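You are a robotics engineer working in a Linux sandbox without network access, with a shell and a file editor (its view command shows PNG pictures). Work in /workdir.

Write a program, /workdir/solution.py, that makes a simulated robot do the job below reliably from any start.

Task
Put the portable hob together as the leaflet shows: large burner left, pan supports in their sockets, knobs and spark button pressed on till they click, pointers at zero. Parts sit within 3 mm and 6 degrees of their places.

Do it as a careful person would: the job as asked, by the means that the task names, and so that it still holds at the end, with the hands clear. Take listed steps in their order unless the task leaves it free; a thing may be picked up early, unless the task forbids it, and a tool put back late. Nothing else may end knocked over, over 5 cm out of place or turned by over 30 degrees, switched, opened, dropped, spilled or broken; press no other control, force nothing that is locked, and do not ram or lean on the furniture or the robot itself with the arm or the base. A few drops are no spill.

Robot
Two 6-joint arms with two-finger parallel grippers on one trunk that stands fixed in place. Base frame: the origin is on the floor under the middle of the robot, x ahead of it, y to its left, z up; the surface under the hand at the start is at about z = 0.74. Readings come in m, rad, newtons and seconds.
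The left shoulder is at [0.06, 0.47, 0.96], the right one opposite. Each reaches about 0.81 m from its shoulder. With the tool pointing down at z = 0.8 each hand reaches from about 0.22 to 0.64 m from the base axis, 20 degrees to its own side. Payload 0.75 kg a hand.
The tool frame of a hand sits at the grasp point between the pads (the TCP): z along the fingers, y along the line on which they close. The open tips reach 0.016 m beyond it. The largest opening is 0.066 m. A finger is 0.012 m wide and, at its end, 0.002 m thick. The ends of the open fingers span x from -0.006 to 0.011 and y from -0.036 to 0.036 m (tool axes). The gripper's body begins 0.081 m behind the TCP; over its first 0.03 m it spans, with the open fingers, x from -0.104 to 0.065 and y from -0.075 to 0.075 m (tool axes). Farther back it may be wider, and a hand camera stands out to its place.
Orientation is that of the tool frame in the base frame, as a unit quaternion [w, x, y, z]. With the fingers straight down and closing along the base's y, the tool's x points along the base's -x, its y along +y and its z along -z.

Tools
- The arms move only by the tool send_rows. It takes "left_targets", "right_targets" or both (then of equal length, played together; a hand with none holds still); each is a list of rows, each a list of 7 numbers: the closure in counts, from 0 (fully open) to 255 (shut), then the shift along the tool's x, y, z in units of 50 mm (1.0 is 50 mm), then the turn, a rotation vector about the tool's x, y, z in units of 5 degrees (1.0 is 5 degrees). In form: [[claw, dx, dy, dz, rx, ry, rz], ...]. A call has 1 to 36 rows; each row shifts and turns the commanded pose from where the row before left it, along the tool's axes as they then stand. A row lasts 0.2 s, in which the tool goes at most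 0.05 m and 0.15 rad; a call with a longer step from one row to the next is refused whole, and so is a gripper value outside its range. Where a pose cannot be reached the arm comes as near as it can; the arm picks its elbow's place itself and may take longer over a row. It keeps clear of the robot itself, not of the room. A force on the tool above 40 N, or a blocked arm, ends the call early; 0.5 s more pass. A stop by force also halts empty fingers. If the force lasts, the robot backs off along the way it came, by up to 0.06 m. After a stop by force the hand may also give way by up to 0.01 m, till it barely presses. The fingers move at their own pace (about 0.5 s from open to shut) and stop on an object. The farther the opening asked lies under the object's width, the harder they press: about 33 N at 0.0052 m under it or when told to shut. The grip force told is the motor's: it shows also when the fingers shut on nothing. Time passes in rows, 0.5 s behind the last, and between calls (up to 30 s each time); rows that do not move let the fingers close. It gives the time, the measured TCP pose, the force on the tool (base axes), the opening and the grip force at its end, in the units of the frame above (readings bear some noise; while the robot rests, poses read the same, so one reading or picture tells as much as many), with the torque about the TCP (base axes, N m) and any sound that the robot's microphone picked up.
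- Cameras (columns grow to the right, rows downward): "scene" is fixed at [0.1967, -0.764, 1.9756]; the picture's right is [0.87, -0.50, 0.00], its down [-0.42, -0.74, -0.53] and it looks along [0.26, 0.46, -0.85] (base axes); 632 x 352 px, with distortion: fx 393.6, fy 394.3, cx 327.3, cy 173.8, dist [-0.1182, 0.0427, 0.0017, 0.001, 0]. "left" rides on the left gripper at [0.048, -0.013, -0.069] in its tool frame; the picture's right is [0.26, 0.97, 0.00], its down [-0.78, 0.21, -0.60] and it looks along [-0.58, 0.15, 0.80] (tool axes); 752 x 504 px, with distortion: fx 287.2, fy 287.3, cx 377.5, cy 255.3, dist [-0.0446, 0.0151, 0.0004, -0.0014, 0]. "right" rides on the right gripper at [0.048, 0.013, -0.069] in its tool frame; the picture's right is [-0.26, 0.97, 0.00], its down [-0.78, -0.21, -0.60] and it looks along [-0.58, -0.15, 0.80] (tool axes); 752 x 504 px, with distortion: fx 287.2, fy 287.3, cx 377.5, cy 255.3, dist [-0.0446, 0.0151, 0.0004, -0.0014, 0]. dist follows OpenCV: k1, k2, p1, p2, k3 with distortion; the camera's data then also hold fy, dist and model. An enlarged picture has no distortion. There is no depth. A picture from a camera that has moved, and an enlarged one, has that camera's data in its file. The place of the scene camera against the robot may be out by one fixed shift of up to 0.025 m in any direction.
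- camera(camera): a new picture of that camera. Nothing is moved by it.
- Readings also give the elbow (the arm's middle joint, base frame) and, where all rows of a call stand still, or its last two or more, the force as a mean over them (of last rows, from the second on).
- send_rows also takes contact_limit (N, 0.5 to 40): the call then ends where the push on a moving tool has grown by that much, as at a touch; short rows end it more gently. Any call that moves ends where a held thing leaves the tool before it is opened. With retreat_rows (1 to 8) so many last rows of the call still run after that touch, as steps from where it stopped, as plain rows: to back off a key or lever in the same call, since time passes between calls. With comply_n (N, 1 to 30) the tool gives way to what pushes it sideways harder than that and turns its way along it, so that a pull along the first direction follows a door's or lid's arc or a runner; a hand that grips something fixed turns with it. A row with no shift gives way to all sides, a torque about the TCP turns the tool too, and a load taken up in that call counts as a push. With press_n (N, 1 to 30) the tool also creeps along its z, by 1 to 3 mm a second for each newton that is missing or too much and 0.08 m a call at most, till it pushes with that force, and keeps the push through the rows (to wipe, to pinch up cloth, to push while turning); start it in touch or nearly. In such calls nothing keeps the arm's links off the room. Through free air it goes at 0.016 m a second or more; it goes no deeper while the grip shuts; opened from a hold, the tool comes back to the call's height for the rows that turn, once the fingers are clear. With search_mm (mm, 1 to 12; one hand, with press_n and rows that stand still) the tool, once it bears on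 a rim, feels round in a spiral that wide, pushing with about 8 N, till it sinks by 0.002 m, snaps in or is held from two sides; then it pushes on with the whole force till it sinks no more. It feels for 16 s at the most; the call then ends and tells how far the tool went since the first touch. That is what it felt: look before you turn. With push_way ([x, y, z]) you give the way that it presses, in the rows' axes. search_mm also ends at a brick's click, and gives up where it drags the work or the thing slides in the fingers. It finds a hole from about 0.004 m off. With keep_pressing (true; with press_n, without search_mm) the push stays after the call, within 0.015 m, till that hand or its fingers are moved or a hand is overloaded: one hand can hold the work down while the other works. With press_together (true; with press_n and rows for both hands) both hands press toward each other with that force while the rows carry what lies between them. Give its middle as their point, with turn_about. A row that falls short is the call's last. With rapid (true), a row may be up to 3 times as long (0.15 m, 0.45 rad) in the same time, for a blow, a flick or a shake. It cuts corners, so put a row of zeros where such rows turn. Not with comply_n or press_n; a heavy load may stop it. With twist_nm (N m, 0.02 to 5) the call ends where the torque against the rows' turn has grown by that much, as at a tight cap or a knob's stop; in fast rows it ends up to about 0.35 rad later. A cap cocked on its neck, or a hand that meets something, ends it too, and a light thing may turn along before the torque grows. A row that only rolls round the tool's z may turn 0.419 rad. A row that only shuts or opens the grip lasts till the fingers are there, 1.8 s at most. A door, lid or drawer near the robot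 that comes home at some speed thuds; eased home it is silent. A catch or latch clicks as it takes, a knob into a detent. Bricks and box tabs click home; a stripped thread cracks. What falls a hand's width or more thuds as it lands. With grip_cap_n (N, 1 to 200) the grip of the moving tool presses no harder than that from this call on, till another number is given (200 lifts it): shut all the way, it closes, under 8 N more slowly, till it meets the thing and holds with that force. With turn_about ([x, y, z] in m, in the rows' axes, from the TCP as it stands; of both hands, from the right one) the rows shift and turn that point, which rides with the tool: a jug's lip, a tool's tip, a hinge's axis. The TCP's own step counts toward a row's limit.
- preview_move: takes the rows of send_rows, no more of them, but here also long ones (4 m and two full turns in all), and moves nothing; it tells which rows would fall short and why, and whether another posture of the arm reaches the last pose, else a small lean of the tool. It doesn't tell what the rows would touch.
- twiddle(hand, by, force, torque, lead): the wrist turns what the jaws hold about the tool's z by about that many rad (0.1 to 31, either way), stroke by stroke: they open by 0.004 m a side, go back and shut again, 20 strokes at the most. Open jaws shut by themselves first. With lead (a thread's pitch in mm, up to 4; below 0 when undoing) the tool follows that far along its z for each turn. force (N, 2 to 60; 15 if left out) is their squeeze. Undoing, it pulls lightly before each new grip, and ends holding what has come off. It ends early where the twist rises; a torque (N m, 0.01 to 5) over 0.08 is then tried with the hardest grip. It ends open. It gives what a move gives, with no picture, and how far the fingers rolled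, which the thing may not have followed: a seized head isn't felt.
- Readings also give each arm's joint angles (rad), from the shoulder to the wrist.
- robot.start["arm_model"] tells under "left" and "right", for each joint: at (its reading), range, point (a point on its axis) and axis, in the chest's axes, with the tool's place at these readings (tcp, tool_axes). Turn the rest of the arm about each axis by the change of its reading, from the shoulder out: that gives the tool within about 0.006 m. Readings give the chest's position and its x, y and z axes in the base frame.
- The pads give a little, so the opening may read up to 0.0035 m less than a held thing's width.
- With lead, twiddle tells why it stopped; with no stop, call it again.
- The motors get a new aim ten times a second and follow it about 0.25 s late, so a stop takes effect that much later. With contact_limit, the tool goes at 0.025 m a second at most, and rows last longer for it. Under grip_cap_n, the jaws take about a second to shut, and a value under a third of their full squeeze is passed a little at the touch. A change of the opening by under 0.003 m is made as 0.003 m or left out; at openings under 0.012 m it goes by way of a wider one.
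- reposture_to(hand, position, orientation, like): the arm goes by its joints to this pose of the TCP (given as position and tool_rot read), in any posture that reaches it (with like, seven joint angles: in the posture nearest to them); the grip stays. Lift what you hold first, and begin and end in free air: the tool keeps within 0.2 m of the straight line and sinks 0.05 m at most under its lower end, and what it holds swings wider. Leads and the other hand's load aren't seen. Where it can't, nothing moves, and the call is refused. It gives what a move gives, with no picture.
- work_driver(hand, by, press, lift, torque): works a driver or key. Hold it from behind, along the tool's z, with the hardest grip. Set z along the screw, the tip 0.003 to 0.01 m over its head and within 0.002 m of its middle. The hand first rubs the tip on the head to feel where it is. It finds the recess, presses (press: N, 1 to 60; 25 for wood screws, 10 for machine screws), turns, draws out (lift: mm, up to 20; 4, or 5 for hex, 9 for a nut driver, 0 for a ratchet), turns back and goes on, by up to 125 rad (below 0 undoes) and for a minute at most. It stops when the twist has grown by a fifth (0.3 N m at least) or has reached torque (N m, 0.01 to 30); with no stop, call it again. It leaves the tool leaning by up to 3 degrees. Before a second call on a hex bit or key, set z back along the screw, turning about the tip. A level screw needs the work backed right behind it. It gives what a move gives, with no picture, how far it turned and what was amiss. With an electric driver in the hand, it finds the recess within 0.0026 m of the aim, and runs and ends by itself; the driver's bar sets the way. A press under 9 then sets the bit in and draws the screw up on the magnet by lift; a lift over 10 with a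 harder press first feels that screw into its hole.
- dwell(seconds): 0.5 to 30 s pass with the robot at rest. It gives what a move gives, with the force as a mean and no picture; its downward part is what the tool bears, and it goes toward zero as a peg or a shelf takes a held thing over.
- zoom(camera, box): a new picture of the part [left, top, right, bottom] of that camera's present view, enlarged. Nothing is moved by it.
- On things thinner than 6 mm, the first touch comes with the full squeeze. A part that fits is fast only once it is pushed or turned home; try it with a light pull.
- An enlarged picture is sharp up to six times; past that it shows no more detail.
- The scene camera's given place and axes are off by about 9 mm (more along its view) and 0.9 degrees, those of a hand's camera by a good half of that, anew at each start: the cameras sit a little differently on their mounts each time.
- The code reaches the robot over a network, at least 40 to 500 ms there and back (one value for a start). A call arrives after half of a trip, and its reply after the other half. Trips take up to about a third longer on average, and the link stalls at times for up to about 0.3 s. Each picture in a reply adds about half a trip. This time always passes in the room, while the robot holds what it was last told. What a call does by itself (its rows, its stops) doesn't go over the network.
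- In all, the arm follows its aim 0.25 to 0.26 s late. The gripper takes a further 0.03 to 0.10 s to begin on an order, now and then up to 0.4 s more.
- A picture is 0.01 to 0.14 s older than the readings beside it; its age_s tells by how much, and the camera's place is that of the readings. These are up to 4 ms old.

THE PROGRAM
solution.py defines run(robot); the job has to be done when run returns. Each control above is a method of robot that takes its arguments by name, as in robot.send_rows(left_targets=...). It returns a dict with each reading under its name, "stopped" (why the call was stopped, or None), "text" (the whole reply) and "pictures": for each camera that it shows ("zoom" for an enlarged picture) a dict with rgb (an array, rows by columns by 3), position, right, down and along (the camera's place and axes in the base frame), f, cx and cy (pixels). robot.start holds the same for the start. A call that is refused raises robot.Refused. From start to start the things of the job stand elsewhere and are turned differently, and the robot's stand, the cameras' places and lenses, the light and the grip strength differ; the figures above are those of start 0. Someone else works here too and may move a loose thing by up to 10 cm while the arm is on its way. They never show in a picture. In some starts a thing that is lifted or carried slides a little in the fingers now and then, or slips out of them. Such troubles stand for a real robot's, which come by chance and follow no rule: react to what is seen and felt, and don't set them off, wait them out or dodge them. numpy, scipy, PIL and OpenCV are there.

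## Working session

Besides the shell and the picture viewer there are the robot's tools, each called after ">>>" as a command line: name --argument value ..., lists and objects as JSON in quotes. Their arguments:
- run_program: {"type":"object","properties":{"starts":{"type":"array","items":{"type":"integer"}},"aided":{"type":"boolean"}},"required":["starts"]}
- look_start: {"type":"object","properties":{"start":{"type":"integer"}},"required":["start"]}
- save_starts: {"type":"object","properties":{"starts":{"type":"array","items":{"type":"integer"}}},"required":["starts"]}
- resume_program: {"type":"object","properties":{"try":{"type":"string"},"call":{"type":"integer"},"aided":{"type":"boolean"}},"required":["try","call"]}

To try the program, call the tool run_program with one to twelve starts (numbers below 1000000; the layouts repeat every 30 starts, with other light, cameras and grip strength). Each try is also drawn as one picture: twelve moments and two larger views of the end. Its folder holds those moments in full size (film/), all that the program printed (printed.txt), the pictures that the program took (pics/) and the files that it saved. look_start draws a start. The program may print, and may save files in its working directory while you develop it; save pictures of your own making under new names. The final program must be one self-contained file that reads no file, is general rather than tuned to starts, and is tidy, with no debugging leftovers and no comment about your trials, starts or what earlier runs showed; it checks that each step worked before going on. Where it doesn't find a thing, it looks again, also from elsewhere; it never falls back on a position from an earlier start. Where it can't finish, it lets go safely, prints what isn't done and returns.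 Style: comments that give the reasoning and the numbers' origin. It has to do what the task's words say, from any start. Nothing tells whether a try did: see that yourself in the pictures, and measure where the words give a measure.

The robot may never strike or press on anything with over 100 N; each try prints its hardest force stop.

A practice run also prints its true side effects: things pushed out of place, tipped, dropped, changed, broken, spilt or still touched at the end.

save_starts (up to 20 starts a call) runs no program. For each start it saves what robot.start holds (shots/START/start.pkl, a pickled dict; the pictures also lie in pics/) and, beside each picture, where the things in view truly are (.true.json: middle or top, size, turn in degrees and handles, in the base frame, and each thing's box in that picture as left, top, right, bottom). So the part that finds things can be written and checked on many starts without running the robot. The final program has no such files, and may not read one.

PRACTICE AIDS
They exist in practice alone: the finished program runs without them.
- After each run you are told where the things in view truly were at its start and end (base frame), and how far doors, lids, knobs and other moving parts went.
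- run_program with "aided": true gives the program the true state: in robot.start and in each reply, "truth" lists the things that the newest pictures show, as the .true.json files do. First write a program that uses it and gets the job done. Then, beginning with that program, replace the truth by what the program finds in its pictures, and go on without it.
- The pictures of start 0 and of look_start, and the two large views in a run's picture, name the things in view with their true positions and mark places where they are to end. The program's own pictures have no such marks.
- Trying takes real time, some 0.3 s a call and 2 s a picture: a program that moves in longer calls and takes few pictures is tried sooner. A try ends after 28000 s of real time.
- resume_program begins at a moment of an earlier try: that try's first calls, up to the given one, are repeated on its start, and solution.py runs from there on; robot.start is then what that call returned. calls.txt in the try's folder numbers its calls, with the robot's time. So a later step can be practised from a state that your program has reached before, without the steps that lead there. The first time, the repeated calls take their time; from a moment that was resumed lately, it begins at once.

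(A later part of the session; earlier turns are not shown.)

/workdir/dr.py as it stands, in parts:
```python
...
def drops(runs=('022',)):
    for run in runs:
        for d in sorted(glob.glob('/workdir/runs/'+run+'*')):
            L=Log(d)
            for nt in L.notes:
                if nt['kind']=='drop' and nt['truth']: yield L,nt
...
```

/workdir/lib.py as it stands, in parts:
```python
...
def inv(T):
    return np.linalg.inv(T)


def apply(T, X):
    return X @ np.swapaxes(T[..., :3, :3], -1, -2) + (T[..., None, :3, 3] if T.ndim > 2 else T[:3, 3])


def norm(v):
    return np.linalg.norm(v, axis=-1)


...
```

```bash
cd /workdir && cat src/e_arm.py
```

```text
# ---------------------------------------------------------------- the arms

class Setback(Exception):
    """A step did not work out; the part is looked at afresh and tried again."""


class Arm:
    """One arm: its kinematics, the errors of its readings, and moves that allow for its friction.

    Joint angles q are the readings without the dummy third one, signed as on the right arm.
    """

    LIMITS = np.array([[-3.05, -1.81, 0.2, -3.05, 0.0, -3.05], [3.05, 1.22, 3.1, 3.05, 2.19, 3.05]])
    # From comparing commands with readings: how far a joint hangs below its command, per m of the hand's
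    # lever; half the band in which friction holds it (the shoulder's grows with the lever); and its scatter.
    SAG = np.array([0, 34, 29, 41, 5, 0]) / 1000
    PLAY, PLAY_PER_LEVER = np.array([[1.1, 0, 8.2, 1.3, 3.3, 2.2], [0, 28, 0, 0, 0, 0]]) / 1000
    SCATTER = np.array([1.2, 3, 6, 4, 4, 4]) / 1000
    STIFFNESS = np.array([300, 290, 300, 90, 90, 90])   # N m per rad, from pressing on a firm top
    TIP = np.array([2.0, 0.0, 16.0])     # the fingers' ends in the tool frame, from the robot's description
    # Prior spread of the calibration: joint zeros, sag under gravity, shoulder's place, camera's mount.
    SPREAD = np.r_[0.008, 0.02, 0.008, 0.05, 0.05, 0.07, 0.01, 0.015, 0.02, 0.02, 8, 8, 4, np.full(3, 0.012), np.full(3, 8.0)]

    def __init__(self, robot, side):
        self.robot, self.side = robot, side
        model = robot.start['arm_model'][side]
        points = 1000 * np.array(model['point'])
        self.shoulder = points[1] + [0, 0, 1000 * robot.start['chest position'][2]]
        self.signs = np.array([1, 1, 1, 1, 1, 1] if model['axis'][0][2] > 0 else [-1, 1, 1, -1, 1, -1])
        self.upper, self.fore = norm(points[3] - points[1]), norm(points[5] - points[3])
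        self.hand = norm(1000 * np.array(model['tcp']) - points[5])
        rise = points[3] - points[1]
        outward = rise[:2] @ unit(points[5, :2] - points[1, :2])
        self.upright = np.arctan2(rise[2], outward) + model['at'][1]     # the upper arm's slope at q = 0
        self.sounds = ''
        self.read(robot.start)

        picture = robot.start['pictures'][side]
        camera = shift(1000 * np.array(picture['position']))
        camera[:3, :3] = Rotation.from_matrix(np.array([picture[k] for k in ('right', 'down', 'along')]).T).as_matrix()
        self.given_mount = inv(self.forward(self.q)) @ camera
        self.lens = picture['f'], np.array([picture['cx'], picture['cy']]), np.array(picture['rgb'].shape[1::-1])
        self.errors = np.zeros(len(self.SPREAD))
        self.grip_to_camera = shift(-self.TIP) @ self.given_mount
        self.sightings, self.knows_fingertips = [], False

        self.held = None       # the pose in the grip frame of what it holds
        self.command, self.claw = self.q.copy(), 0.0
        self.drift = np.zeros(6)     # what the joints lately were off beyond sag and play

    def read(self, reply):
        self.q = self.signs * np.delete(reply[self.side + '_joint angles'], 2)
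        self.opening = 1000 * reply[self.side + '_width']
        self.force = np.array(reply[self.side + '_ft_force'])
        self.sounds += str(reply.get('heard') or '')
        self.reply = reply

    # -- kinematics

    def links(self, q):
        """The frames at the elbow, the wrist and the tool."""
        q = np.moveaxis(q, -1, 0)
        elbow = shift(self.shoulder) @ turn(2, q[0]) @ turn(1, q[1] - self.upright) @ shift(self.upper, 0, 0)
        wrist = elbow @ turn(1, self.upright + q[2] - np.pi / 2) @ shift(self.fore, 0, 0) @ turn(0, q[3])
        tool = wrist @ turn(1, q[4]) @ turn(0, q[5]) @ shift(self.hand, 0, 0) @ turn(1, np.pi / 2)
        return elbow, wrist, tool

    def forward(self, q):
        return self.links(q)[2]

    def inverse(self, tool):
        """Joint angles (elbow up, wrist bent down) for a tool pose, and by how many mm it is out of reach."""
        wrist = tool[..., :3, 3] - self.hand * tool[..., :3, 2] - self.shoulder
        waist = np.arctan2(wrist[..., 1], wrist[..., 0])
        rise = np.arctan2(wrist[..., 2], norm(wrist[..., :2]))
        a, b = self.upper, self.fore
        span = np.clip(norm(wrist), 150, a + b - 6)       # the last 6 mm would need a straight elbow
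        shoulder = self.upright - rise - np.arccos((a * a + span ** 2 - b * b) / (2 * a * span))
        dip = np.arccos((b * b + span ** 2 - a * a) / (2 * b * span)) - rise
        M = turn(1, -dip) @ turn(2, -waist) @ tool @ turn(1, -np.pi / 2)
        q = [waist, shoulder, dip + np.pi / 2 - shoulder, np.arctan2(M[..., 1, 0], -M[..., 2, 0]),
             np.arccos(np.clip(M[..., 0, 0], -1, 1)), np.arctan2(M[..., 0, 1], M[..., 0, 2])]
        return np.stack(q, -1), np.abs(norm(wrist) - span)

    def levers(self, q):
        """The lever in m that a weight in the hand has about each joint."""
        elbow, wrist, tool = self.links(q)
        joints = [(elbow[..., :3, 1], self.shoulder), (elbow[..., :3, 1], elbow[..., :3, 3]),
                  (wrist[..., :3, 0], wrist[..., :3, 3]), (wrist[..., :3, 1], wrist[..., :3, 3])]
        levers = [np.cross(tool[..., :3, 3] - place, axis)[..., 2] / 1000 for axis, place in joints]
        return np.insert(np.stack(levers, -1), [0, 4], 0, axis=-1)

    def bend(self, q, errors):
        """True minus read joint angles: a zero error, and a give that grows with the lever."""
        return errors[:6] + np.r_[0, errors[6:10], 0] * self.levers(q)

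    def camera_at(self, q, errors=None):
        errors = self.errors if errors is None else errors
        return shift(errors[10:13]) @ self.forward(q + self.bend(q, errors)) @ self.given_mount @ pose_of(errors[13:])

    def grip_at(self, q):
        return self.camera_at(q) @ inv(self.grip_to_camera)

    @property
    def grip(self):
        return self.grip_at(self.q)

    def solve(self, grip):
        """The readings at which the grip frame truly has that pose, and whether the arm can go there."""
        mount = self.given_mount @ pose_of(self.errors[13:])
        true, short = self.inverse(shift(-self.errors[10:13]) @ grip @ self.grip_to_camera @ inv(mount))
        q = true - self.bend(true - self.errors[:6], self.errors)
        q = true - self.bend(q, self.errors)
        # The wrist's two rolls line up at q[4] = 0 and would swing wildly near there.
        free = np.all((q > self.LIMITS[0] + 0.06) & (q < self.LIMITS[1] - 0.06), axis=-1) & (q[..., 4] > 0.14)
        return q, free & (q[..., 2] > 0.36) & (short < 0.5)

    def reach(self, grip, point=(0, 0, 0)):
        """The joint angles for a grip pose. If the arm is too short, the hand leans so that the point still gets there."""
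        low, high = self.LIMITS[0] + [0.03, 0.03, 0.12, 0.03, 0.1, 0.03], self.LIMITS[1] - 0.03

        def misses(q):
            miss = inv(grip) @ self.grip_at(q)
            return np.r_[apply(miss, np.array(point)) - point, 20 * vector_of(miss)[:3]]

        return least_squares(misses, np.clip(self.solve(grip)[0], low, high), bounds=(low, high), max_nfev=20).x

    def raised(self, q, height):
        """The joint angles with the tool that much higher, and drawn in if the arm is too short for that."""
        q = self.inverse(shift(0, 0, height) @ self.forward(q))[0] if height > 0 else q
        return np.clip(q, *self.LIMITS)

    # -- moves

    def send(self, commands, rest=2):
        """Command a list of joint angles, one row each. Returns why the arm was stopped, if it was."""
        rows = []
        for command in commands:
            whole = vector_of(inv(self.forward(self.command)) @ self.forward(command))
            count = int(max(norm(whole[3:]) / 45, norm(whole[:3]) / 0.135)) + 1        # within a row's limits
            poses = self.forward(np.linspace(self.command, command, count + 1))
            rows += [[self.claw, *step[3:] / 50, *step[:3] / (5 * DEG)] for step in vector_of(inv(poses[:-1]) @ poses[1:])]
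            self.command = command
        rows = np.array(rows + [[self.claw, 0, 0, 0, 0, 0, 0]] * rest).tolist()
        for first in range(0, len(rows), 36):
            self.read(self.robot.send_rows(**{self.side + '_targets': rows[first:first + 36]}))
            stopped = self.reply['stopped']
            if stopped:
                self.restart()
                return stopped
        return None

    def command_for(self, q, way):
        """The command that brings the joints to q when they move that way (1, -1, or 0 to stay put)."""
        levers = self.levers(q)
        return q + way * (self.PLAY + self.PLAY_PER_LEVER * np.abs(levers)) - self.SAG * levers - self.drift

    def follow(self, path, pace=10.0, gain=0.6):
        """Go through a list of joint angles at a pace of so many mm a row.

        Where the fingertips end up corrects the drift, by that gain (one number, or one for each of
        x, y and z). The drift changes from place to place, so a long way starts without it.
        """
        commands, start = [], self.q
        self.drift *= np.exp(-(norm(path[-1] - start) / 0.6) ** 2)
        for end in path:
            fine = self.forward(np.linspace(start, end, 9))
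            steps = 8 * np.abs(vector_of(inv(fine[:-1]) @ fine[1:]))
            rows = max(norm(steps[:, 3:]).max() / pace, norm(steps[:, :3]).max() / 0.11, np.abs(end - start).max() / 0.15)
            commands += list(self.command_for(np.linspace(start, end, int(rows) + 2), np.clip((end - start) / self.SCATTER, -1, 1)))
            start = end
        stopped = self.send(commands)
        if stopped:
            raise Setback(stopped)
        here, wanted = self.grip[:3, 3], self.grip_at(path[-1])[:3, 3]
        self.drift += np.clip(self.q - self.aim(here + gain * (wanted - here)), -0.012, 0.012)

    def close_in(self, grip, way_out, within):
        """Bring the grip frame to a pose, within so many mm along each of its axes. Returns whether it got there.

        Every correction comes from above: where the joints turn round to lift, they jump by their play.
        """
        def miss():
            return np.max(np.abs((inv(grip) @ self.grip)[:3, 3]) / within)

        for _ in range(5):
            above = (self.grip - grip)[2, 3]
            if miss() < 1:
                break
            if above > 3 and self.force[2] > 8:       # it bears on something; in free air friction feigns 4 N
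                return False
            self.follow([self.reach(T) for T in [shift(8 * way_out) @ grip] * int(above < 3) + [grip]], pace=6)
        return miss() < 1.6

    def rates(self, q):
        """Where the fingertips are, and how they move with each joint (3 x 6)."""
        places = self.grip_at(q + 1e-4 * np.eye(7, 6, -1))[:, :3, 3]
        return places[0], (places[1:] - places[0]).T / 1e-4

    def aim(self, place):
        """The joint angles that bring the fingertips to a place, with the wrist as it stands."""
        q = self.q.copy()
        for _ in range(4):
            here, rates = self.rates(q)
            q[:3] += np.clip(np.linalg.solve(rates[:, :3], place - here), -0.15, 0.15)
            q[2] = max(q[2], 0.3)       # short of a straight elbow
        return q

    def push(self, q, force):
        """Bear down from q with so many N: each soft joint is commanded beyond its place by its share of the load."""
        turns = self.rates(q)[1].T @ (-force * UP) / 1000 / self.STIFFNESS
        return self.send(list(np.linspace(self.command, self.command_for(q, np.clip(turns / 0.01, -1, 1)) + turns, 4)[1:]), rest=3)

    def restart(self):
        """Make the commanded pose known: have the robot take the present pose as its aim."""
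        self.command = self.command_for(self.q, 0)
        tool = self.forward(self.command)
        x, y, z, w = Rotation.from_matrix(tool[:3, :3]).as_quat()
        try:
            self.read(self.robot.reposture_to(hand=self.side, position=(tool[:3, 3] / 1000).tolist(), orientation=[w, x, y, z],
                                              like=np.insert(self.signs * self.command, 2, 0).tolist()))
        except self.robot.Refused:
            self.command = self.q.copy()        # a stop leaves the aim about where the arm is

    def set_opening(self, opening, rows=4):
        self.claw = claw_for(opening)
        self.send([], rest=rows)

    # -- pictures

    def look(self, points=None):
        """A picture that is free of distortion, enlarged as far as it still shows the points."""
        f, centre, size = self.lens
        camera = self.camera_at(self.q)
        low, high = np.zeros(2), size.astype(float)
        if points is not None:
            c = apply(inv(camera), points)
            pixels = np.clip(c[:, :2] / np.maximum(c[:, 2:], 1) * f + centre, 0, size)
            half = size / 2 * np.clip(np.max(np.ptp(pixels, axis=0) / size), 1 / 5, 1)
            middle = np.clip((pixels.min(axis=0) + pixels.max(axis=0)) / 2, half, size - half)
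            low, high = middle - half, middle + half
        picture = self.robot.zoom(camera=self.side, box=[int(v) for v in (*low, *high)])['pictures']['zoom']
        return View(picture, camera, [(self.grip, partial(hidden_by, solid)) for solid in finger_solids(self.opening)])

    # -- calibration

    def note_hob(self, fit):
        """Keep a view of the hob for the calibration; the encoders' steps add 0.4 mm and 0.1 degrees of noise."""
        covariance = inv(fit.information + 1e-6 * np.eye(6)) + np.diag([0.0017] * 3 + [0.4] * 3) ** 2
        self.sightings.append((self.q.copy(), inv(fit.view.camera) @ fit.pose, inv(np.linalg.cholesky(covariance))))

    def calibrate(self, hob, trust):
        """Fit the arm's errors and the hob's place (known to trust mm) to all views of the hob."""
        q, seen, weights = (np.array(column) for column in zip(*self.sightings))
        spread = np.r_[self.SPREAD, trust, trust, trust / 200]

        def placed(x):
            return hob @ shift(x[-3], x[-2], 0) @ turn(2, x[-1])

        def misses(y):
            x = y * spread
            miss = vector_of(inv(self.camera_at(q, x[:-3]) @ seen) @ placed(x))
            return np.r_[np.einsum('nij,nj->ni', weights, miss).ravel(), y]

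        x = least_squares(misses, np.r_[self.errors, 0, 0, 0] / spread, loss='soft_l1', f_scale=3).x * spread
        self.errors = x[:-3]
        return placed(x)

    def find_fingertips(self):
        """Measure where the fingertips lie before the camera; wants a bright ground behind them."""
        guess = self.camera_at(self.q) @ inv(self.given_mount @ pose_of(self.errors[13:])) @ shift(self.TIP)
        outline = finger_outline(self.opening)
        view = self.look(apply(guess, np.vstack([outline[:, :3] + [dx, 0, 0] for dx in (-10, 10)])))
        view.blinds = []
        fit = Fit(view, lambda eye: outline, guess, [0.008] * 3 + [5] * 3)
        if fit.support > 0.8:
            self.grip_to_camera, self.knows_fingertips = inv(fit.pose) @ view.camera, True
```

```bash
cd /workdir && cat dr.py xdrop.py xall.py build.py && cat harness.py && cat ds.py off.py
```

```text
"""dataset of drops"""
from ds import *
PARTS={p.name:p for p in kit()}
def drops(runs=('022',)):
    for run in runs:
        for d in sorted(glob.glob('/workdir/runs/'+run+'*')):
            L=Log(d)
            for nt in L.notes:
                if nt['kind']=='drop' and nt['truth']: yield L,nt
def crop(v,P,k0=2.2,size=300,pts=None):
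    u=v.project(P); k=k0/v.scale(P); h=size/2
    im=cv2.warpAffine(v.rgb,np.array([[k,0,h-k*u[0]],[0,k,h-k*u[1]]]),(size,size),flags=cv2.INTER_CUBIC)
    return draw(im,[] if pts is None else (v.project(pts)-u)*k+h,gamma=.75)
if __name__=='__main__':
    ims=[]
    for L,nt in drops():
        t=nt['truth']
        if t['tilt']>5:
            im=crop(getview(L,nt['views'][1]),np.array(t['centre'])*1e3); cv2.putText(im,'%s/%d %s t%d'%(L.d[-1],nt['views'][1],t['name'][-10:],t['tilt']),(4,16),0,.5,(255,255,0),1,cv2.LINE_AA); ims.append(im)
    tile(ims,6)

class Skip(Exception): pass
TRUE={'right drip liner':'drip liner','left drip liner':'drip liner','left pan support':'pan support','right pan support':'pan support','left knob':'hob knob','right knob':'hob knob'}
def inject(robot,st,rng):
    """development only: opens the fingers at a chosen moment of a carry"""
    send=robot.send_rows; st['fuse']=None
    def send_rows(**kw):
        job=st.get('job'); (key,rows),=kw.items()
        if job and job.load is not None and st['fuse'] is not None and job.arm.opening<job.load.kind.width+2 and st.get('carry'):
            if st['fuse']<len(rows):
                k=st['fuse']; st['fuse']=None; c=claw_for(min(job.load.kind.width+6,66))
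                send(**{key:rows[:k]+[[c]+r[1:] for r in rows[k:k+2]]+[[c,0,0,0,0,0,0]]*2})
                rep=send(**{key:[[255,0,0,0,0,0,0]]*3}); rep['stopped']='INJECTED drop'; st['dropped']=job.load; return rep
            st['fuse']-=len(rows)
        return send(**kw)
    robot.send_rows=send_rows
    lift,held,rel=Job.lift,Job.see_held,Job.release
    def lift2(j,h): st['carry']=True; lift(j,h)
    def held2(j,g):
        st['carry']=False
        return held(j,g)
    def rel2(j): st['carry']=False; rel(j)
    Job.lift,Job.see_held,Job.release=lift2,held2,rel2
def truth_near(robot,part,place):
    tr=[l for l in robot.log if l[1]=='zoom'][-1][3].get('truth') or []
    c=[t for t in tr if t['name']==TRUE.get(part.name,part.name)]
    done=[p.pose[:3,3] for p in part.room.others(part) if p.kind is part.kind]
    c=[t for t in c if all(norm(np.array(t['centre'][:2])*1e3-d[:2])>12 for d in done)]
    return min(c,key=lambda t:norm(np.array(t['centre'])*1e3-place)) if c else None
def main(robot):
    rng=np.random.default_rng(START); st=instrument(robot); inject(robot,st,rng)
    job=Job(robot); job.prepare(); recover=Job.recover; skipped=set()
    def recover2(j):
        recover(j); part=st.pop('dropped',None)
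        if part is None: return
        part.room=j.room; place=part.lost_at.copy(); at=place.copy(); t=None; ns=[]
        place[2]=HOB_TOP if over_hob(apply(inv(j.room.hob),place)) else BOARD
        for k in range(3):
            j.go_over(j.arm,place); j.arm.look(None if k==0 else place+ring_points(90,0,12)); ns.append(robot.n)
            t=truth_near(robot,part,place) or t
            if t: place=np.array(t['centre'])*1e3
        del part.room
        note(robot,kind='drop',name=part.name,at=at,truth=t,views=ns,hob=j.room.hob,others=[(p.name,p.pose) for p in j.room.others(part)])
        print('DROPPED',part.name,'at',at.round(),'->',t and (place.round(),'tilt',t['tilt'],'hob',apply(inv(j.room.hob),place).round()),ns)
        size=part.name.split()[0]
        if t is None or t['tilt']>5 or size in skipped and isinstance(part.kind,(Ring,Cap)): raise Skip()
        st['left']=4
    Job.recover=recover2
    search=Job.search
    def search2(j,wanted,near=None):
        st['left']=st.get('left',9)-1
        search(j,wanted,near)
        if st['left']<0 or any(p.pose is None for p in wanted): raise Skip()
    Job.search=search2
    for part in job.room.parts:
        if part.name=='right drip liner' and START%3: pass
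        elif part.name=='left drip liner' and START%3!=1: pass
        else: st['fuse']=int(rng.integers(4,21))
        if part.name=='small burner head' and START%2: st['fuse']+=22
        st['left']=9
        try: job.install(part)
        except (Skip,Setback) as e:
            print('SKIPPED',part.name,repr(e)); part.pose=None
            if isinstance(part.kind,(Head,Ring)): skipped.add(part.name.split()[0])
        st['fuse']=None
    job.finish()
def run(robot): dev(main,robot)
def main(robot):
    instrument(robot); run_job(robot)
def run(robot): dev(main,robot)
import sys,glob
lib=''.join(open(f).read() for f in sorted(glob.glob('/workdir/src/*.py')))
open('/workdir/lib.py','w').write(lib)
if len(sys.argv)>1:
    open('/workdir/solution.py','w').write(lib if sys.argv[1]=='final' else lib.replace('def run(robot)','def run_job(robot)')+open('/workdir/harness.py').read()+open(sys.argv[1]).read())


# ======== development harness (not part of the final program)
import pickle, sys, time, traceback, os
np.set_printoptions(precision=2, suppress=True, linewidth=220)
class Rec:
    def __init__(s, robot, n0=0):
        s.r=robot; s.start=robot.start; s.Refused=robot.Refused; s.log=[]; s.n=n0; s.notes=[]
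    def __getattr__(s, name):
        f=getattr(s.r,name)
        def call(**kw):
            s.n+=1
            rep=f(**kw)
            slim=dict(rep); slim['pictures']={k:{a:b for a,b in p.items() if a!='rgb'} for k,p in (rep.get('pictures') or {}).items()}
            s.log.append((s.n,name,kw,slim))
            if name not in('zoom','camera'):
                extra=[l for l in rep['text'].split('\n') if l and not l.startswith(('left_','right_','chest','time')) and 'joints allow' not in l and 'stops so far' not in l and l!=rep['stopped']]
                if extra or rep['stopped']: print('  call',s.n,name,rep['stopped'],extra)
            return rep
        return call
def note(robot,**kw): robot.notes.append(dict(n=robot.n,**kw))
def dev(main,robot,n0=0):
    out=sys.stdout; sys.stdout=open('log.txt','w',buffering=1); rec=Rec(robot,n0); t=time.process_time()
    try: main(rec)
    except BaseException as e: traceback.print_exc(file=sys.stdout); print(repr(e),file=out)
    finally:
        st={k:v for k,v in rec.start.items() if k!='pictures'}; st['pictures']={k:{a:(b if a!='rgb' else np.zeros(b.shape[:2]+(0,))) for a,b in p.items()} for k,p in (rec.start.get('pictures') or {}).items()}
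        pickle.dump(dict(start=st,log=rec.log,notes=rec.notes),open('log.pkl','wb'))
        print('calls',rec.n,'cpu',round(time.process_time()-t),file=out); sys.stdout.close(); sys.stdout=out

def instrument(rec):
    """log fits and moves"""
    G=globals(); st={}
    def wrapm(cls,name,after):
        f=getattr(cls,name)
        def g(self,*a,**k):
            r=f(self,*a,**k); after(self,r,*a,**k); return r
        setattr(cls,name,g)
    def T(): return 'n%d t%.0f'%(rec.n,next((l[3]['time_s'] for l in rec.log[::-1] if 'time_s' in l[3]),0))
    def looked(arm,v,*a,**k):
        st['v']=v; st['n']=rec.n; note(rec,kind='look',side=arm.side,camera=v.camera,grip=arm.grip,opening=arm.opening,q=arm.q,hob=st['job'].room.hob if 'job' in st else None,held=arm.held)
    wrapm(Arm,'look',looked)
    def fitted(fit,r,view,model,start,*a,**k):
        name=type(model.__self__).__name__+str(int(model.__self__.radius)) if hasattr(model,'__self__') else model.__name__
        caller=[f.name for f in traceback.extract_stack()]
        o=fit.outline()
        note(rec,kind='fit',name=name,pose=fit.pose,start=start,support=fit.support,count=fit.count,pix=st['v'].project(o[:,:3]),spot='spot' in caller)
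        if 'locate_held' in caller: rec.notes.pop()
        elif 'spot' not in caller:
            d=vector_of(inv(start)@fit.pose); print(T(),'  fit',name,'sup %.2f n %d'%(fit.support,fit.count),'d',np.round(d[:3]/DEG,1),np.round(d[3:],1))
    wrapm(Fit,'__init__',fitted)
    lh=G['locate_held']
    def locate_held(view,kind,start,grip,carried):
        fit=lh(view,kind,start,grip,carried)
        name=type(kind).__name__+str(int(kind.radius)); o=fit.outline(); d=vector_of(inv(grip)@fit.pose@inv(start)@grip)
        note(rec,kind='fit',name=name,pose=fit.pose,start=start,support=fit.support,count=fit.count,pix=st['v'].project(o[:,:3]),spot=False,held=True)
        print(T(),'  held',name,'sup %.2f n %d'%(fit.support,fit.count),'d',np.round(d[:3]/DEG,1),np.round(d[3:],1)); return fit
    G['locate_held']=locate_held
    ff=Arm.follow
    def follow(arm,path,*a,**k):
        q0=arm.q; r=ff(arm,path,*a,**k); e=arm.grip[:3,3]-arm.grip_at(path[-1])[:3,3]
        print(T(),'  mv',arm.side[0],len(path),'by',np.round(arm.grip_at(path[-1])[:3,3]-arm.grip_at(q0)[:3,3],1),'err',np.round(e,1),'dq',np.round(1e3*(arm.q-path[-1])).astype(int),'F',np.round(arm.force).astype(int),'w %.1f'%arm.opening); return r
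    Arm.follow=follow
    wrapm(Arm,'push',lambda arm,r,q,f:print(T(),' push',f,arm.grip[:3,3],arm.force))
    wrapm(Arm,'set_opening',lambda arm,r,*a,**k:print(T(),' opening',a,'%.1f'%arm.opening,arm.reply[arm.side+'_grasp_force']))
    wrapm(Job,'calibrate',lambda j,r,arm:print(T(),'CAL',arm.side,arm.errors[:10]/DEG,arm.errors[10:13],arm.errors[13:16]/DEG,arm.errors[16:],vector_of(j.room.hob)))
    wrapm(Job,'take_stock',lambda j,r,v:print(T(),'stock',[(p.name,np.round(p.pose[:3,3]).tolist(),round(yaw_of(p.pose)/DEG)) for p in j.room.parts if p.pose is not None and not p.fitted and st.get(p.name) is not p.pose and not st.update({p.name:p.pose})]))
    def routed(j,r,p):
        f=lambda G:'az%4.0f lean%3.0f %s'%(np.arctan2(G[1,2],G[0,2])/DEG,np.arccos(-G[2,2])/DEG,'top' if G[2,0]>0 else 'bot')
        print(T(),'ROUTE',p.name,r[2].side,f(p.pose@r[0]),'->',f(j.room.hob@r[3]@r[1]),r[3][:3,3])
    wrapm(Job,'route',routed)
    wrapm(Job,'see_held',lambda j,seat,g:print(T(),' held vs seat',np.round(vector_of(inv(seat[0])@j.load.pose)*([1/DEG]*3+[1]*3),1)))
    wrapm(Job,'is_seated',lambda j,r,p:print(T(),'SEATED?',p.name,r,None if p.pose is None else np.round(np.array(offset(j.room.hob@p.seat,p.pose,p.kind))*[1,1,1/DEG],1)))
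    wrapm(Job,'go_over',lambda j,r,arm,p:print(T(),'GO_OVER',arm.side,p.round(),r))
    wrapm(Room,'move_hob',lambda room,r,h:print(T(),'HOB MOVED',vector_of(h)))
    wrapm(Job,'prepare',lambda j,r:checkpoint(j,rec))
    wrapm(Job,'install',lambda j,r,p:checkpoint(j,rec))
    ji=Job.__init__
    def init(j,*a): ji(j,*a); st['job']=j
    Job.__init__=init
    return st
def checkpoint(job,rec):
    for a in job.arms: a.robot=None
    open('ck%d.pkl'%rec.n,'wb').write(pickle.dumps(freeze(job)))
    for a in job.arms: a.robot=rec
    print('CHECKPOINT',rec.n)
def freeze(job):
    arms=[{k:v for k,v in a.__dict__.items() if k not in('robot','reply')} for a in job.arms]
    parts=[{k:v for k,v in p.__dict__.items() if k not in('kind','seat')} for p in job.room.parts]
    return dict(arms=arms,parts=parts,hob=job.room.hob,out=[job.arms.index(a) for a in job.out],arm=job.arms.index(job.arm))
def thaw(rec,folder,n):
    import glob
    d=glob.glob('/workdir/runs/'+folder+'*')[0]; x=pickle.load(open(d+'/ck%d.pkl'%n,'rb'))
    real=rec.start; rec.start=pickle.load(open(d+'/log.pkl','rb'))['start']; job=Job(rec); rec.n=n
    for a,v in zip(job.arms,x['arms']): a.__dict__.update(v); a.reply=real
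    for p,v in zip(job.room.parts,x['parts']): p.__dict__.update(v)
    job.room.hob=x['hob']; job.out=[job.arms[i] for i in x['out']]; job.arm=job.arms[x['arm']]
    return job
START=int(os.getcwd().rsplit('start',1)[1].split('_')[0]) if 'start' in os.getcwd() else -1
"""dataset of placements from aided runs: sequences of held looks, with truth in the hob frame"""
import re
from off import *
NAMES={'Liner57':'drip liner','Head22':'small burner head','Head29':'large burner head','Ring29':'large flame ring','Ring22':'small flame ring','Cap29':'large burner cap','Cap22':'small burner cap','Support71':'pan support','Knob18':'hob knob','Button9':'spark button'}
BYNAME={v:k for k,v in NAMES.items()}
def tpos(t,k): 
    z=t['centre'][2]*1e3-KINDS[k].height/2-(0.5 if k=='Support71' else 0)
    if 'foot_top_z' in t: z=(z+np.mean(t['foot_top_z'])*1e3-KINDS[k].height/2)/2
    return np.r_[np.array(t['centre'][:2])*1e3,z]
def true_hobs(L):
    """n -> hob pose; refined by the seated parts"""
    raw={}; P={}
    for n,name,kw,r in L.log:
        tr=r.get('truth') or []; h=[t for t in tr if t['name']=='portable hob']
        if name!='zoom' or not h: continue
        key=(*h[0]['centre'][:2],h[0]['yaw']); raw[n]=key
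        H=shift(key[0]*1e3,key[1]*1e3,HOB_TOP)@turn(2,(key[2]+90)*DEG)@shift(26,0,0)
        for t in tr:
            k=BYNAME.get(t['name'])
            if k and k[:4] in('Head','Ring','Knob','Butt','Line') and t['tilt']==0:
                p=apply(inv(H),tpos(t,k)); s=np.array([-120*(p[0]<-60),90*round(p[1]/90),28*(k[:4]=='Ring')])
                if norm(p-s)<3.5 and abs(p[1])<100: P.setdefault(key,{})[k,s[1]]=(s,tpos(t,k))
    out={}
    for key in set(raw.values()):
        H=shift(key[0]*1e3,key[1]*1e3,HOB_TOP)@turn(2,(key[2]+90)*DEG)@shift(26,0,0); ps=list(P.get(key,{}).values())
        f=lambda x:np.concatenate([x/[.7,.7,.7*DEG]]+[(apply(H@shift(x[0],x[1],0)@turn(2,x[2]),s.astype(float))-p)[:2]/.7 for s,p in ps])
        x=least_squares(f,np.zeros(3)).x; out[key]=H@shift(x[0],x[1],0)@turn(2,x[2])
    return {n:out[k] for n,k in raw.items()}
def sequences(run):
    for d in sorted(glob.glob('/workdir/runs/'+run+'*')):
        L=Log(d); TH=true_hobs(L); goals=[]
        for l in open(d+'/log.txt'):
            if ' ROUTE ' in l: goals.append((int(l.split()[0][1:]),np.array([float(x) for x in l.split('[')[1].strip(']\n').split()])))
        looks={x['n']:x for x in L.notes if x['kind']=='look'}; seqs={}
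        for x in L.notes:
            if x['kind']=='fit' and not x['spot'] and x['name'] in NAMES and goals and x['n']>goals[0][0]:
                g=[g for g in goals if g[0]<x['n']][-1]; s=seqs.setdefault(g[0],dict(L=L,tag=os.path.basename(d),kind=x['name'],goal=g[1],steps=[]))
                if x['name']!=s['kind']: continue
                n=x['n']; lk=looks[n]; st=dict(n=n,held=bool(x.get('held')),start=x['start'],pose=x['pose'],grip=lk['grip'],hob=lk['hob'],support=x['support'],q=lk['q'],side=lk['side'])
                st['phase']='held' if st['held'] else 'after' if any(t['held'] for t in s['steps']) else 'pick'
                if n in TH:
                    F=lk['hob']@inv(TH[n]); things=[(BYNAME[t['name']],t) for t in L.by[n][3]['truth'] if t['name'] in BYNAME]
                    poses=[(k,F@shift(tpos(t,k))@turn(2,(t['yaw']+90)*DEG),t) for k,t in things]
                    mine=[p for p in poses if p[0]==s['kind'] and norm((p[1]-x['pose'])[:3,3])<25]
                    if mine:
                        st['true']=apply(inv(lk['hob']),mine[0][1][:3,3]); st['tilt']=mine[0][2]['tilt']; st['yaw']=yaw_of(inv(lk['hob'])@mine[0][1])
                        st['others']=[(p[1],p[0]) for p in poses if p is not mine[0]]
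                s['steps'].append(st)
        yield from seqs.values()
from lib import *
import pickle,json,os,glob
np.set_printoptions(precision=2,suppress=True,linewidth=220)
class Log:
    def __init__(s,d):
        s.d=d if os.path.isdir(d) else glob.glob(f'/workdir/runs/{d}*')[0]; x=pickle.load(open(s.d+'/log.pkl','rb')); s.start=x['start']; s.log=x['log']; s.notes=x['notes']; s.by={l[0]:l for l in s.log}
        s.files=sorted(glob.glob(s.d+'/pics/*_zoom.png')); zs=[l[0] for l in s.log if l[1]=='zoom']; s.file=dict(zip(zs,s.files[-len(zs):] if zs else []))
    def pic(s,n):
        p=dict(s.by[n][3]['pictures']['zoom']); p['rgb']=cv2.imread(s.file[n])[...,::-1].copy(); return p
def draw(rgb,pts,col=(0,255,0),scale=1,gamma=1):
    im=np.clip(rgb,0,255); im=(255*(im/255.)**gamma).astype(np.uint8); im=cv2.resize(im,None,fx=scale,fy=scale,interpolation=cv2.INTER_CUBIC)
    for u in np.asarray(pts).reshape(-1,2):
        if np.all(np.abs(u)<5000): cv2.circle(im,tuple(np.round(((u+0.5)*scale-0.5)*16).astype(int)),14,col,-1,cv2.LINE_AA,4)
    return im
def tile(ims,cols,out='/workdir/v/m.png',scale=1):
    h=max(i.shape[0] for i in ims);w=max(i.shape[1] for i in ims);M=np.zeros((h*((len(ims)+cols-1)//cols),w*cols,3),np.uint8)
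    for k,i in enumerate(ims): M[k//cols*h:k//cols*h+i.shape[0],k%cols*w:k%cols*w+i.shape[1]]=i
    if scale!=1: M=cv2.resize(M,None,fx=scale,fy=scale,interpolation=cv2.INTER_AREA)
    cv2.imwrite(out,M[...,::-1])
def fitshape(views,shape,x0,free,reach=(3,2,1.5),show=True):
    """views: (view,pose); shape(x,eye)->outline; returns x"""
    x=np.array(x0,float); free=np.array(free)
    for rc in reach:
        data=[]
        for v,T in views:
            eye=apply(inv(T),v.eye); o=moved(T,shape(x,eye)); m=v.sees(o[:,:3])
            if m.sum()<6: continue
            pix,n,clear=v.edges(o[m],rc); m[m]=clear; data.append((v,T,eye,m,pix[clear],n[clear]))
        def res(y):
            z=x.copy(); z[free]=y
            return np.concatenate([np.sum((v.project(apply(T,shape(z,eye)[m,:3]))-pix)*n,1) for v,T,eye,m,pix,n in data])
        s=least_squares(res,x[free],loss='cauchy',f_scale=.4,diff_step=1e-4,x_scale=1); x[free]=s.x
    if show: print(x,'n',len(s.fun),'inl %.2f'%np.mean(np.abs(s.fun)<.8),'med %.2f'%np.median(np.abs(s.fun)))
    return x
def getview(L,n):
    nt=[x for x in L.notes if x['n']==n and x['kind']=='look'][0]
    v=View(L.pic(n),nt['camera'],[(nt['grip'],partial(hidden_by,s)) for s in finger_solids(nt['opening'])]); v.note=nt; v.n=n; return v
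KINDS={type(p.kind).__name__+str(int(p.kind.radius)):p.kind for p in kit()}
def fitsof(runs,name,spot=False,minsup=0):
    for r in runs:
        for d in sorted(glob.glob('/workdir/runs/'+r+'*')):
            L=Log(d); last={}
            for nt in L.notes:
                if nt['kind']=='fit' and nt['name']==name and nt['spot']==spot and nt['support']>=minsup: last[nt['n'],tuple(np.round(nt['pose'][:2,3]/30)) if spot else 0]=nt
            for (n,_),nt in last.items():
                v=getview(L,n); v.tag=os.path.basename(d)[4:]+':%d'%n; yield v,nt
def show(v,fit,text='',crop=True):
    o=fit.outline(); u=v.project(o[:,:3]); rgb=v.rgb
    k=1
    if crop and len(u):
        c=(u.max(0)+u.min(0))/2; h=max(np.ptp(u,axis=0).max()*.62,20); k=190/h
        rgb=cv2.warpAffine(rgb,np.array([[k,0,190-k*c[0]],[0,k,190-k*c[1]]]),(380,380),flags=cv2.INTER_CUBIC); u=(u-c)*k+190
    im=draw(rgb,u,gamma=.7); cv2.putText(im,'%s %.2f %d %s'%(getattr(v,'tag',''),fit.support,fit.count,text),(4,16),0,.5,(255,255,0),1,cv2.LINE_AA); return im
def bundle(items,shape,x0,level,yaw=False,sharp=3,rounds=3,names=None,zs=1.):
    """items: (view,start); shape(x,eye)->outline with fixed length or (outline,mask)"""
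    from scipy.sparse import lil_matrix
    x=np.array(x0,float); items=[(v.reduced(sharp/v.scale(T[:3,3])),shift(T[0,3],T[1,3],level)@turn(2,yaw_of(T))) for v,T in items]
    sig=np.array([.006,.006,.1 if yaw else 1e-3,5,5,zs])
    def sh(x,e):
        o=shape(x,e); return o if isinstance(o,tuple) else (o,np.ones(len(o),bool))
    for r in range(rounds):
        fits=[Fit(v,lambda e:(lambda o,m:o[m])(*sh(x,e)),T,sig*[1,1,.5,.6,.6,1]) for v,T in items]; data=[]
        for (v,T),f in zip(items,fits):
            if f.support<(.3 if r==0 else .5): continue
            e=apply(inv(f.pose),v.eye); o,m=sh(x,e); o=moved(f.pose,o); m=m&v.sees(o[:,:3]); pix,n,c=v.edges(o[m],4 if r==0 else 2.5); m[m]=c; data.append((v,T,vector_of(inv(T)@f.pose),e,m,pix[c],n[c]))
        def res(y):
            out=[]
            for i,(v,T,_,e,m,pix,n) in enumerate(data):
                p=y[len(x)+6*i:][:6]; out+=[np.sum((v.project(apply(T@pose_of(p),sh(y[:len(x)],e)[0][m,:3]))-pix)*n,1),p/sig*.6]
            return np.concatenate(out)
        S=lil_matrix((sum(d[4].sum()+6 for d in data),len(x)+6*len(data))); S[:,:len(x)]=1; k=0
        for i,d in enumerate(data): n=d[4].sum()+6; S[k:k+n,len(x)+6*i:len(x)+6*i+6]=1; k+=n
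        s=least_squares(res,np.r_[x,np.concatenate([d[2] for d in data])],jac_sparsity=S,loss='soft_l1',f_scale=.5,x_scale='jac',max_nfev=25); x=s.x[:len(x)]
    print(' '.join('%s=%.2f'%a for a in zip(names.split(),x)),'| views',len(data),'med %.2f'%np.median(np.abs(s.fun)),'sup',np.round(np.percentile([f.support for f in fits],[0,25,50]),2),'z sd %.2f'%np.std(s.x[len(x)+5::6]))
    return x,[(v,f) for (v,T),f in zip(items,fits)]
def items(name,runs=['014']): return [(v,nt['pose'] if nt['support']>.6 else nt['start']) for v,nt in fitsof(runs,name)]
```

```bash
cd /workdir && cp -r src src_022 && python build.py xall.py && cat > t.py <<'E'
from dr import *
k=0
for L,nt in drops():
    t=nt['truth']; c=np.array(t['centre'])*1e3
    if k==0: print(t)
    k+=1
    print(L.d[-1],nt['views'],'%-18s'%nt['name'],'tilt %3d'%t['tilt'],'fell %3.0f'%(nt['at'][2]-c[2]),'aside %3.0f'%norm((nt['at']-c)[:2]),apply(inv(nt['hob']),c).round())
E
python t.py; grep -h -B1 -A0 "left the\|slipp" runs/01[3-9]*/log.txt runs/02[01]*/log.txt | cut -c1-200 | head -50
```

```text
{'name': 'drip liner', 'centre': [0.536, 0.129, 0.774], 'size': [0.116, 0.113, 0.014], 'yaw': -132.0, 'tilt': 38, 'foot_top_z': [0.724, 0.823]}
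0 [60, 62, 64] right drip liner   tilt  38 fell  64 aside  64 [-32. 234. -23.]
0 [100, 102, 104] small burner head  tilt   0 fell  26 aside  96 [ 56. 167.  16.]
0 [177, 179, 181] large burner head  tilt 180 fell  70 aside 146 [ 91. 339. -33.]
0 [196, 198, 200] large flame ring   tilt   0 fell 106 aside   9 [ -27. -254.  -41.]
0 [214, 216, 218] small flame ring   tilt   0 fell  98 aside  11 [-188. -246.  -41.]
0 [252, 254, 256] large burner cap   tilt   0 fell  10 aside  10 [-115. -251.  -43.]
0 [270, 272, 274] small burner cap   tilt   0 fell  12 aside   8 [  59. -258.  -43.]
0 [308, 310, 312] left pan support   tilt   0 fell -14 aside   6 [  14. -380.  -18.]
0 [346, 348, 350] right pan support  tilt   0 fell  15 aside   5 [-155. -372.  -18.]
0 [389, 391, 393] right knob         tilt   0 fell  20 aside  27 [-109.  178.   14.]
0 [466, 468, 470] spark button       tilt  90 fell  76 aside  44 [-121.  243.  -40.]
1 [123, 125, 127] left drip liner    tilt   0 fell  87 aside  82 [ 51. 437. -42.]
1 [203, 205, 207] small burner head  tilt   0 fell  26 aside   9 [-7. 95. 17.]
1 [244, 246, 248] large burner head  tilt   0 fell  80 aside  80 [ 14. 219. -41.]
1 [285, 287, 289] large flame ring   tilt  22 fell  45 aside  66 [20. 28. 16.]
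1 [303, 305, 307] small flame ring   tilt   0 fell   9 aside   6 [-147. -254.  -41.]
1 [343, 345, 347] large burner cap   tilt   0 fell  45 aside   7 [ -69. -249.  -43.]
1 [361, 363, 365] small burner cap   tilt   0 fell  27 aside   5 [ -5. -86.  44.]
1 [382, 384, 386] left pan support   tilt 135 fell  55 aside 144 [185. -91.  15.]
1 [400, 402, 404] right pan support  tilt   0 fell 101 aside   5 [-101. -376.  -18.]
1 [474, 476, 478] right knob         tilt   0 fell  47 aside  21 [-158.  297.  -36.]
1 [542, 544, 546] spark button       tilt  90 fell  24 aside  85 [-75. 174.   9.]
1 [561, 563, 565] left knob          tilt   0 fell  63 aside  86 [-56. 271. -36.]
3 [60, 62, 64] right drip liner   tilt  33 fell  67 aside  40 [-14. 240. -26.]
3 [119, 121, 123] small burner head  tilt  31 fell  17 aside   7 [ 4. 84. 25.]
3 [163, 165, 167] large burner head  tilt   0 fell  53 aside   6 [ 14. 294. -32.]
3 [404, 406, 408] large flame ring   tilt   0 fell  77 aside   5 [ -36. -250.  -41.]
3 [422, 424, 426] small flame ring   tilt   0 fell  59 aside   4 [-201. -245.  -41.]
3 [440, 442, 444] large burner cap   tilt  15 fell  36 aside  69 [ -32. -150.   11.]
3 [548, 550, 552] small burner cap   tilt  16 fell   8 aside   6 [  6. -91.  22.]
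3 [566, 568, 570] left pan support   tilt  10 fell  75 aside  70 [  33. -317.  -10.]
3 [583, 585, 587] right pan support  tilt   0 fell -16 aside   4 [-166. -370.  -18.]
3 [651, 653, 655] right knob         tilt   0 fell  10 aside   7 [-152.  289.  -36.]
3 [715, 717, 719] spark button       tilt   0 fell  99 aside   5 [-107.  332.  -40.]
3 [806, 808, 810] left knob          tilt 124 fell  62 aside  64 [ -8. 223. -37.]
4 [97, 99, 101] left drip liner    tilt  39 fell  68 aside  36 [ 60. 229. -23.]
4 [141, 143, 145] small burner head  tilt   0 fell  10 aside   9 [ 4. 83. 17.]
4 [184, 186, 188] large burner head  tilt  49 fell  39 aside  68 [ 15. 154.  18.]
4 [204, 206, 208] large flame ring   tilt   0 fell 102 aside  71 [   3. -228.  -41.]
4 [222, 224, 226] small flame ring   tilt  11 fell  16 aside   9 [ -0. -97.  40.]
4 [240, 242, 244] large burner cap   tilt  25 fell  59 aside  55 [ -4. -24.  14.]
4 [276, 278, 280] left pan support   tilt   0 fell  -9 aside   9 [  27. -384.  -18.]
4 [352, 354, 356] right pan support  tilt   0 fell  89 aside  38 [-142. -370.  -18.]
4 [646, 648, 650] right knob         tilt   0 fell  63 aside  24 [-112.  218.  -36.]
4 [718, 720, 722] spark button       tilt   0 fell  81 aside   2 [-92. 297. -40.]
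4 [765, 767, 769] left knob          tilt   0 fell 118 aside  13 [-32. 261. -36.]
5 [174, 176, 178] large burner head  tilt  42 fell  85 aside  74 [  2. 207. -36.]
5 [192, 194, 196] large flame ring   tilt   0 fell   9 aside   4 [ -22. -246.  -41.]
5 [210, 212, 214] small flame ring   tilt 180 fell  99 aside  94 [ -66. -275.  -41.]
5 [228, 230, 232] large burner cap   tilt   0 fell 127 aside  14 [-112. -247.  -43.]
5 [248, 250, 252] small burner cap   tilt 180 fell 107 aside 134 [  40. -249.  -43.]
5 [266, 268, 270] left pan support   tilt  21 fell  54 aside  11 [  62. -222.    5.]
5 [284, 286, 288] right pan support  tilt   0 fell  79 aside  10 [-148. -370.  -18.]
5 [356, 358, 360] right knob         tilt   0 fell  21 aside  22 [-124.  179.   14.]
5 [400, 402, 404] spark button       tilt   0 fell  11 aside   7 [-128.  326.  -40.]
5 [443, 445, 447] left knob          tilt   0 fell  43 aside   6 [-84. 282. -36.]
6 [57, 59, 61] right drip liner   tilt   0 fell  88 aside  39 [ 27. 389. -42.]
6 [142, 144, 146] small burner head  tilt  21 fell  70 aside  93 [ 45. 208. -32.]
6 [160, 162, 164] large burner head  tilt   0 fell  57 aside  46 [-22. 259. -17.]
6 [201, 203, 205] large flame ring   tilt   0 fell  86 aside  35 [ -10. -257.  -41.]
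6 [219, 221, 223] small flame ring   tilt  28 fell  41 aside  31 [ -19. -118.   18.]
6 [238, 240, 242] large burner cap   tilt   0 fell  95 aside  29 [-100. -259.  -43.]
6 [256, 258, 260] small burner cap   tilt  27 fell  50 aside   3 [ -6. -87.  27.]
6 [274, 276, 278] left pan support   tilt   0 fell  62 aside  73 [  33. -379.  -18.]
6 [312, 314, 316] right pan support  tilt   0 fell  91 aside  46 [-137. -384.  -18.]
6 [351, 353, 355] right knob         tilt 125 fell  28 aside  17 [-108.   34.   13.]
6 [370, 372, 374] spark button       tilt   0 fell  45 aside   4 [-146.  312.  -40.]
6 [537, 539, 541] left knob          tilt 125 fell  20 aside 115 [-109.   34.   13.]
n84 t238  opening (0,) 57.2 32.8
  call 85 send_rows stopped in row 5 (right hand): the held thing left the tool; the commanded pose is now the measured one []
--
n206 t456   mv r 1 by [ 0.  0. 17.] err [-1.9 -1.  -3. ] dq [0 7 2 0 0 0] F [ 5  3 -4] w 42.4
  call 207 send_rows stopped in row 5 (right hand): the held thing left the tool; the commanded pose is now the measured one []
small flame ring: stopped in row 5 (right hand): the held thing left the tool; the commanded pose is now the measured one
--
n237 t514   mv r 1 by [ 0.  0. 17.] err [-3.3 -0.1 -3.1] dq [0 4 6 0 0 2] F [ 6  0 -5] w 56.2
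  call 238 send_rows stopped in row 5 (right hand): the held thing left the tool; the commanded pose is now the measured one []
large burner cap: stopped in row 5 (right hand): the held thing left the tool; the commanded pose is now the measured one
--
n57 t188   mv l 1 by [ 0.  0. 28.] err [-1.1 -0.8 -1.3] dq [-2  4 -1  1  2 -5] F [ 7 -1 -4] w 2.3
  call 58 send_rows stopped in row 5 (left hand): the held thing left the tool; the commanded pose is now the measured one []
right drip liner: stopped in row 5 (left hand): the held thing left the tool; the commanded pose is now the measured one
--
n289 t636   mv r 1 by [ 0.  0. 17.] err [ 0.4  0.5 -3.9] dq [  0  14 -11   2   3   0] F [10  1 -4] w 56.6
  call 290 send_rows stopped in row 6 (right hand): the held thing left the tool; the commanded pose is now the measured one []
large burner cap: stopped in row 6 (right hand): the held thing left the tool; the commanded pose is now the measured one
--
n255 t627   mv r 1 by [ 0.  0. 17.] err [-4.3 -0.7 -4.8] dq [ 0  7 11  0 -4 -2] F [ 9  1 -4] w 56.2
  call 256 send_rows stopped in row 7 (right hand): the held thing left the tool; the commanded pose is now the measured one ['heard: thud']
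large burner cap: stopped in row 7 (right hand): the held thing left the tool; the commanded pose is now the measured one
--
n251 t515   mv r 1 by [ 0.  0. 17.] err [-1.8  0.8 -1.5] dq [  0  -1   7   7  -2 -11] F [10  1 -4] w 42.5
  call 252 send_rows stopped in row 6 (right hand): the held thing left the tool; the commanded pose is now the measured one []
small burner cap: stopped in row 6 (right hand): the held thing left the tool; the commanded pose is now the measured one
--
n181 t410   mv r 1 by [ 0.  0. 17.] err [-1.8  0.5 -1.4] dq [ 0  0  6  5 -1 -5] F [ 8  0 -4] w 57.2
  call 182 send_rows stopped in row 5 (right hand): the held thing left the tool; the commanded pose is now the measured one []
large flame ring: stopped in row 5 (right hand): the held thing left the tool; the commanded pose is now the measured one
--
n232 t502   mv r 1 by [ 0. -0. 17.] err [ 0.6  0.6 -1.8] dq [ 0  8 -6  3  2 -2] F [ 7  0 -6] w 56.7
  call 233 send_rows stopped in row 5 (right hand): the held thing left the tool; the commanded pose is now the measured one []
large burner cap: stopped in row 5 (right hand): the held thing left the tool; the commanded pose is now the measured one
--
n143 t363   mv r 1 by [ 0.  0. 28.] err [1.3 0.7 0.3] dq [  0   7 -15  -2   7   3] F [ 8  7 -3] w 42.6
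  call 144 send_rows stopped in row 5 (right hand): the held thing left the tool; the commanded pose is now the measured one []
small burner head: stopped in row 5 (right hand): the held thing left the tool; the commanded pose is now the measured one
--
n134 t342   mv r 1 by [ 0.  0. 28.] err [-0.5 -0.3  0.1] dq [ 0  0 -2  0  6  0] F [12 10 -3] w 43.0
  call 135 send_rows stopped in row 7 (right hand): the held thing left the tool; the commanded pose is now the measured one []
small burner head: stopped in row 7 (right hand): the held thing left the tool; the commanded pose is now the measured one
--
n147 t366  opening (0,) 43.0 25.2
  call 148 send_rows stopped in row 7 (right hand): the held thing left the tool; the commanded pose is now the measured one []
small burner head: stopped in row 7 (right hand): the held thing left the tool; the commanded pose is now the measured one
--
n160 t388   mv r 1 by [ 0.  0. 28.] err [-0.1  0.   1.1] dq [ 0  0 -4 -1  6  2] F [12  8 -3] w 43.2
  call 161 send_rows stopped in row 9 (right hand): the held thing left the tool; the commanded pose is now the measured one []
small burner head: stopped in row 9 (right hand): the held thing left the tool; the commanded pose is now the measured one
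```

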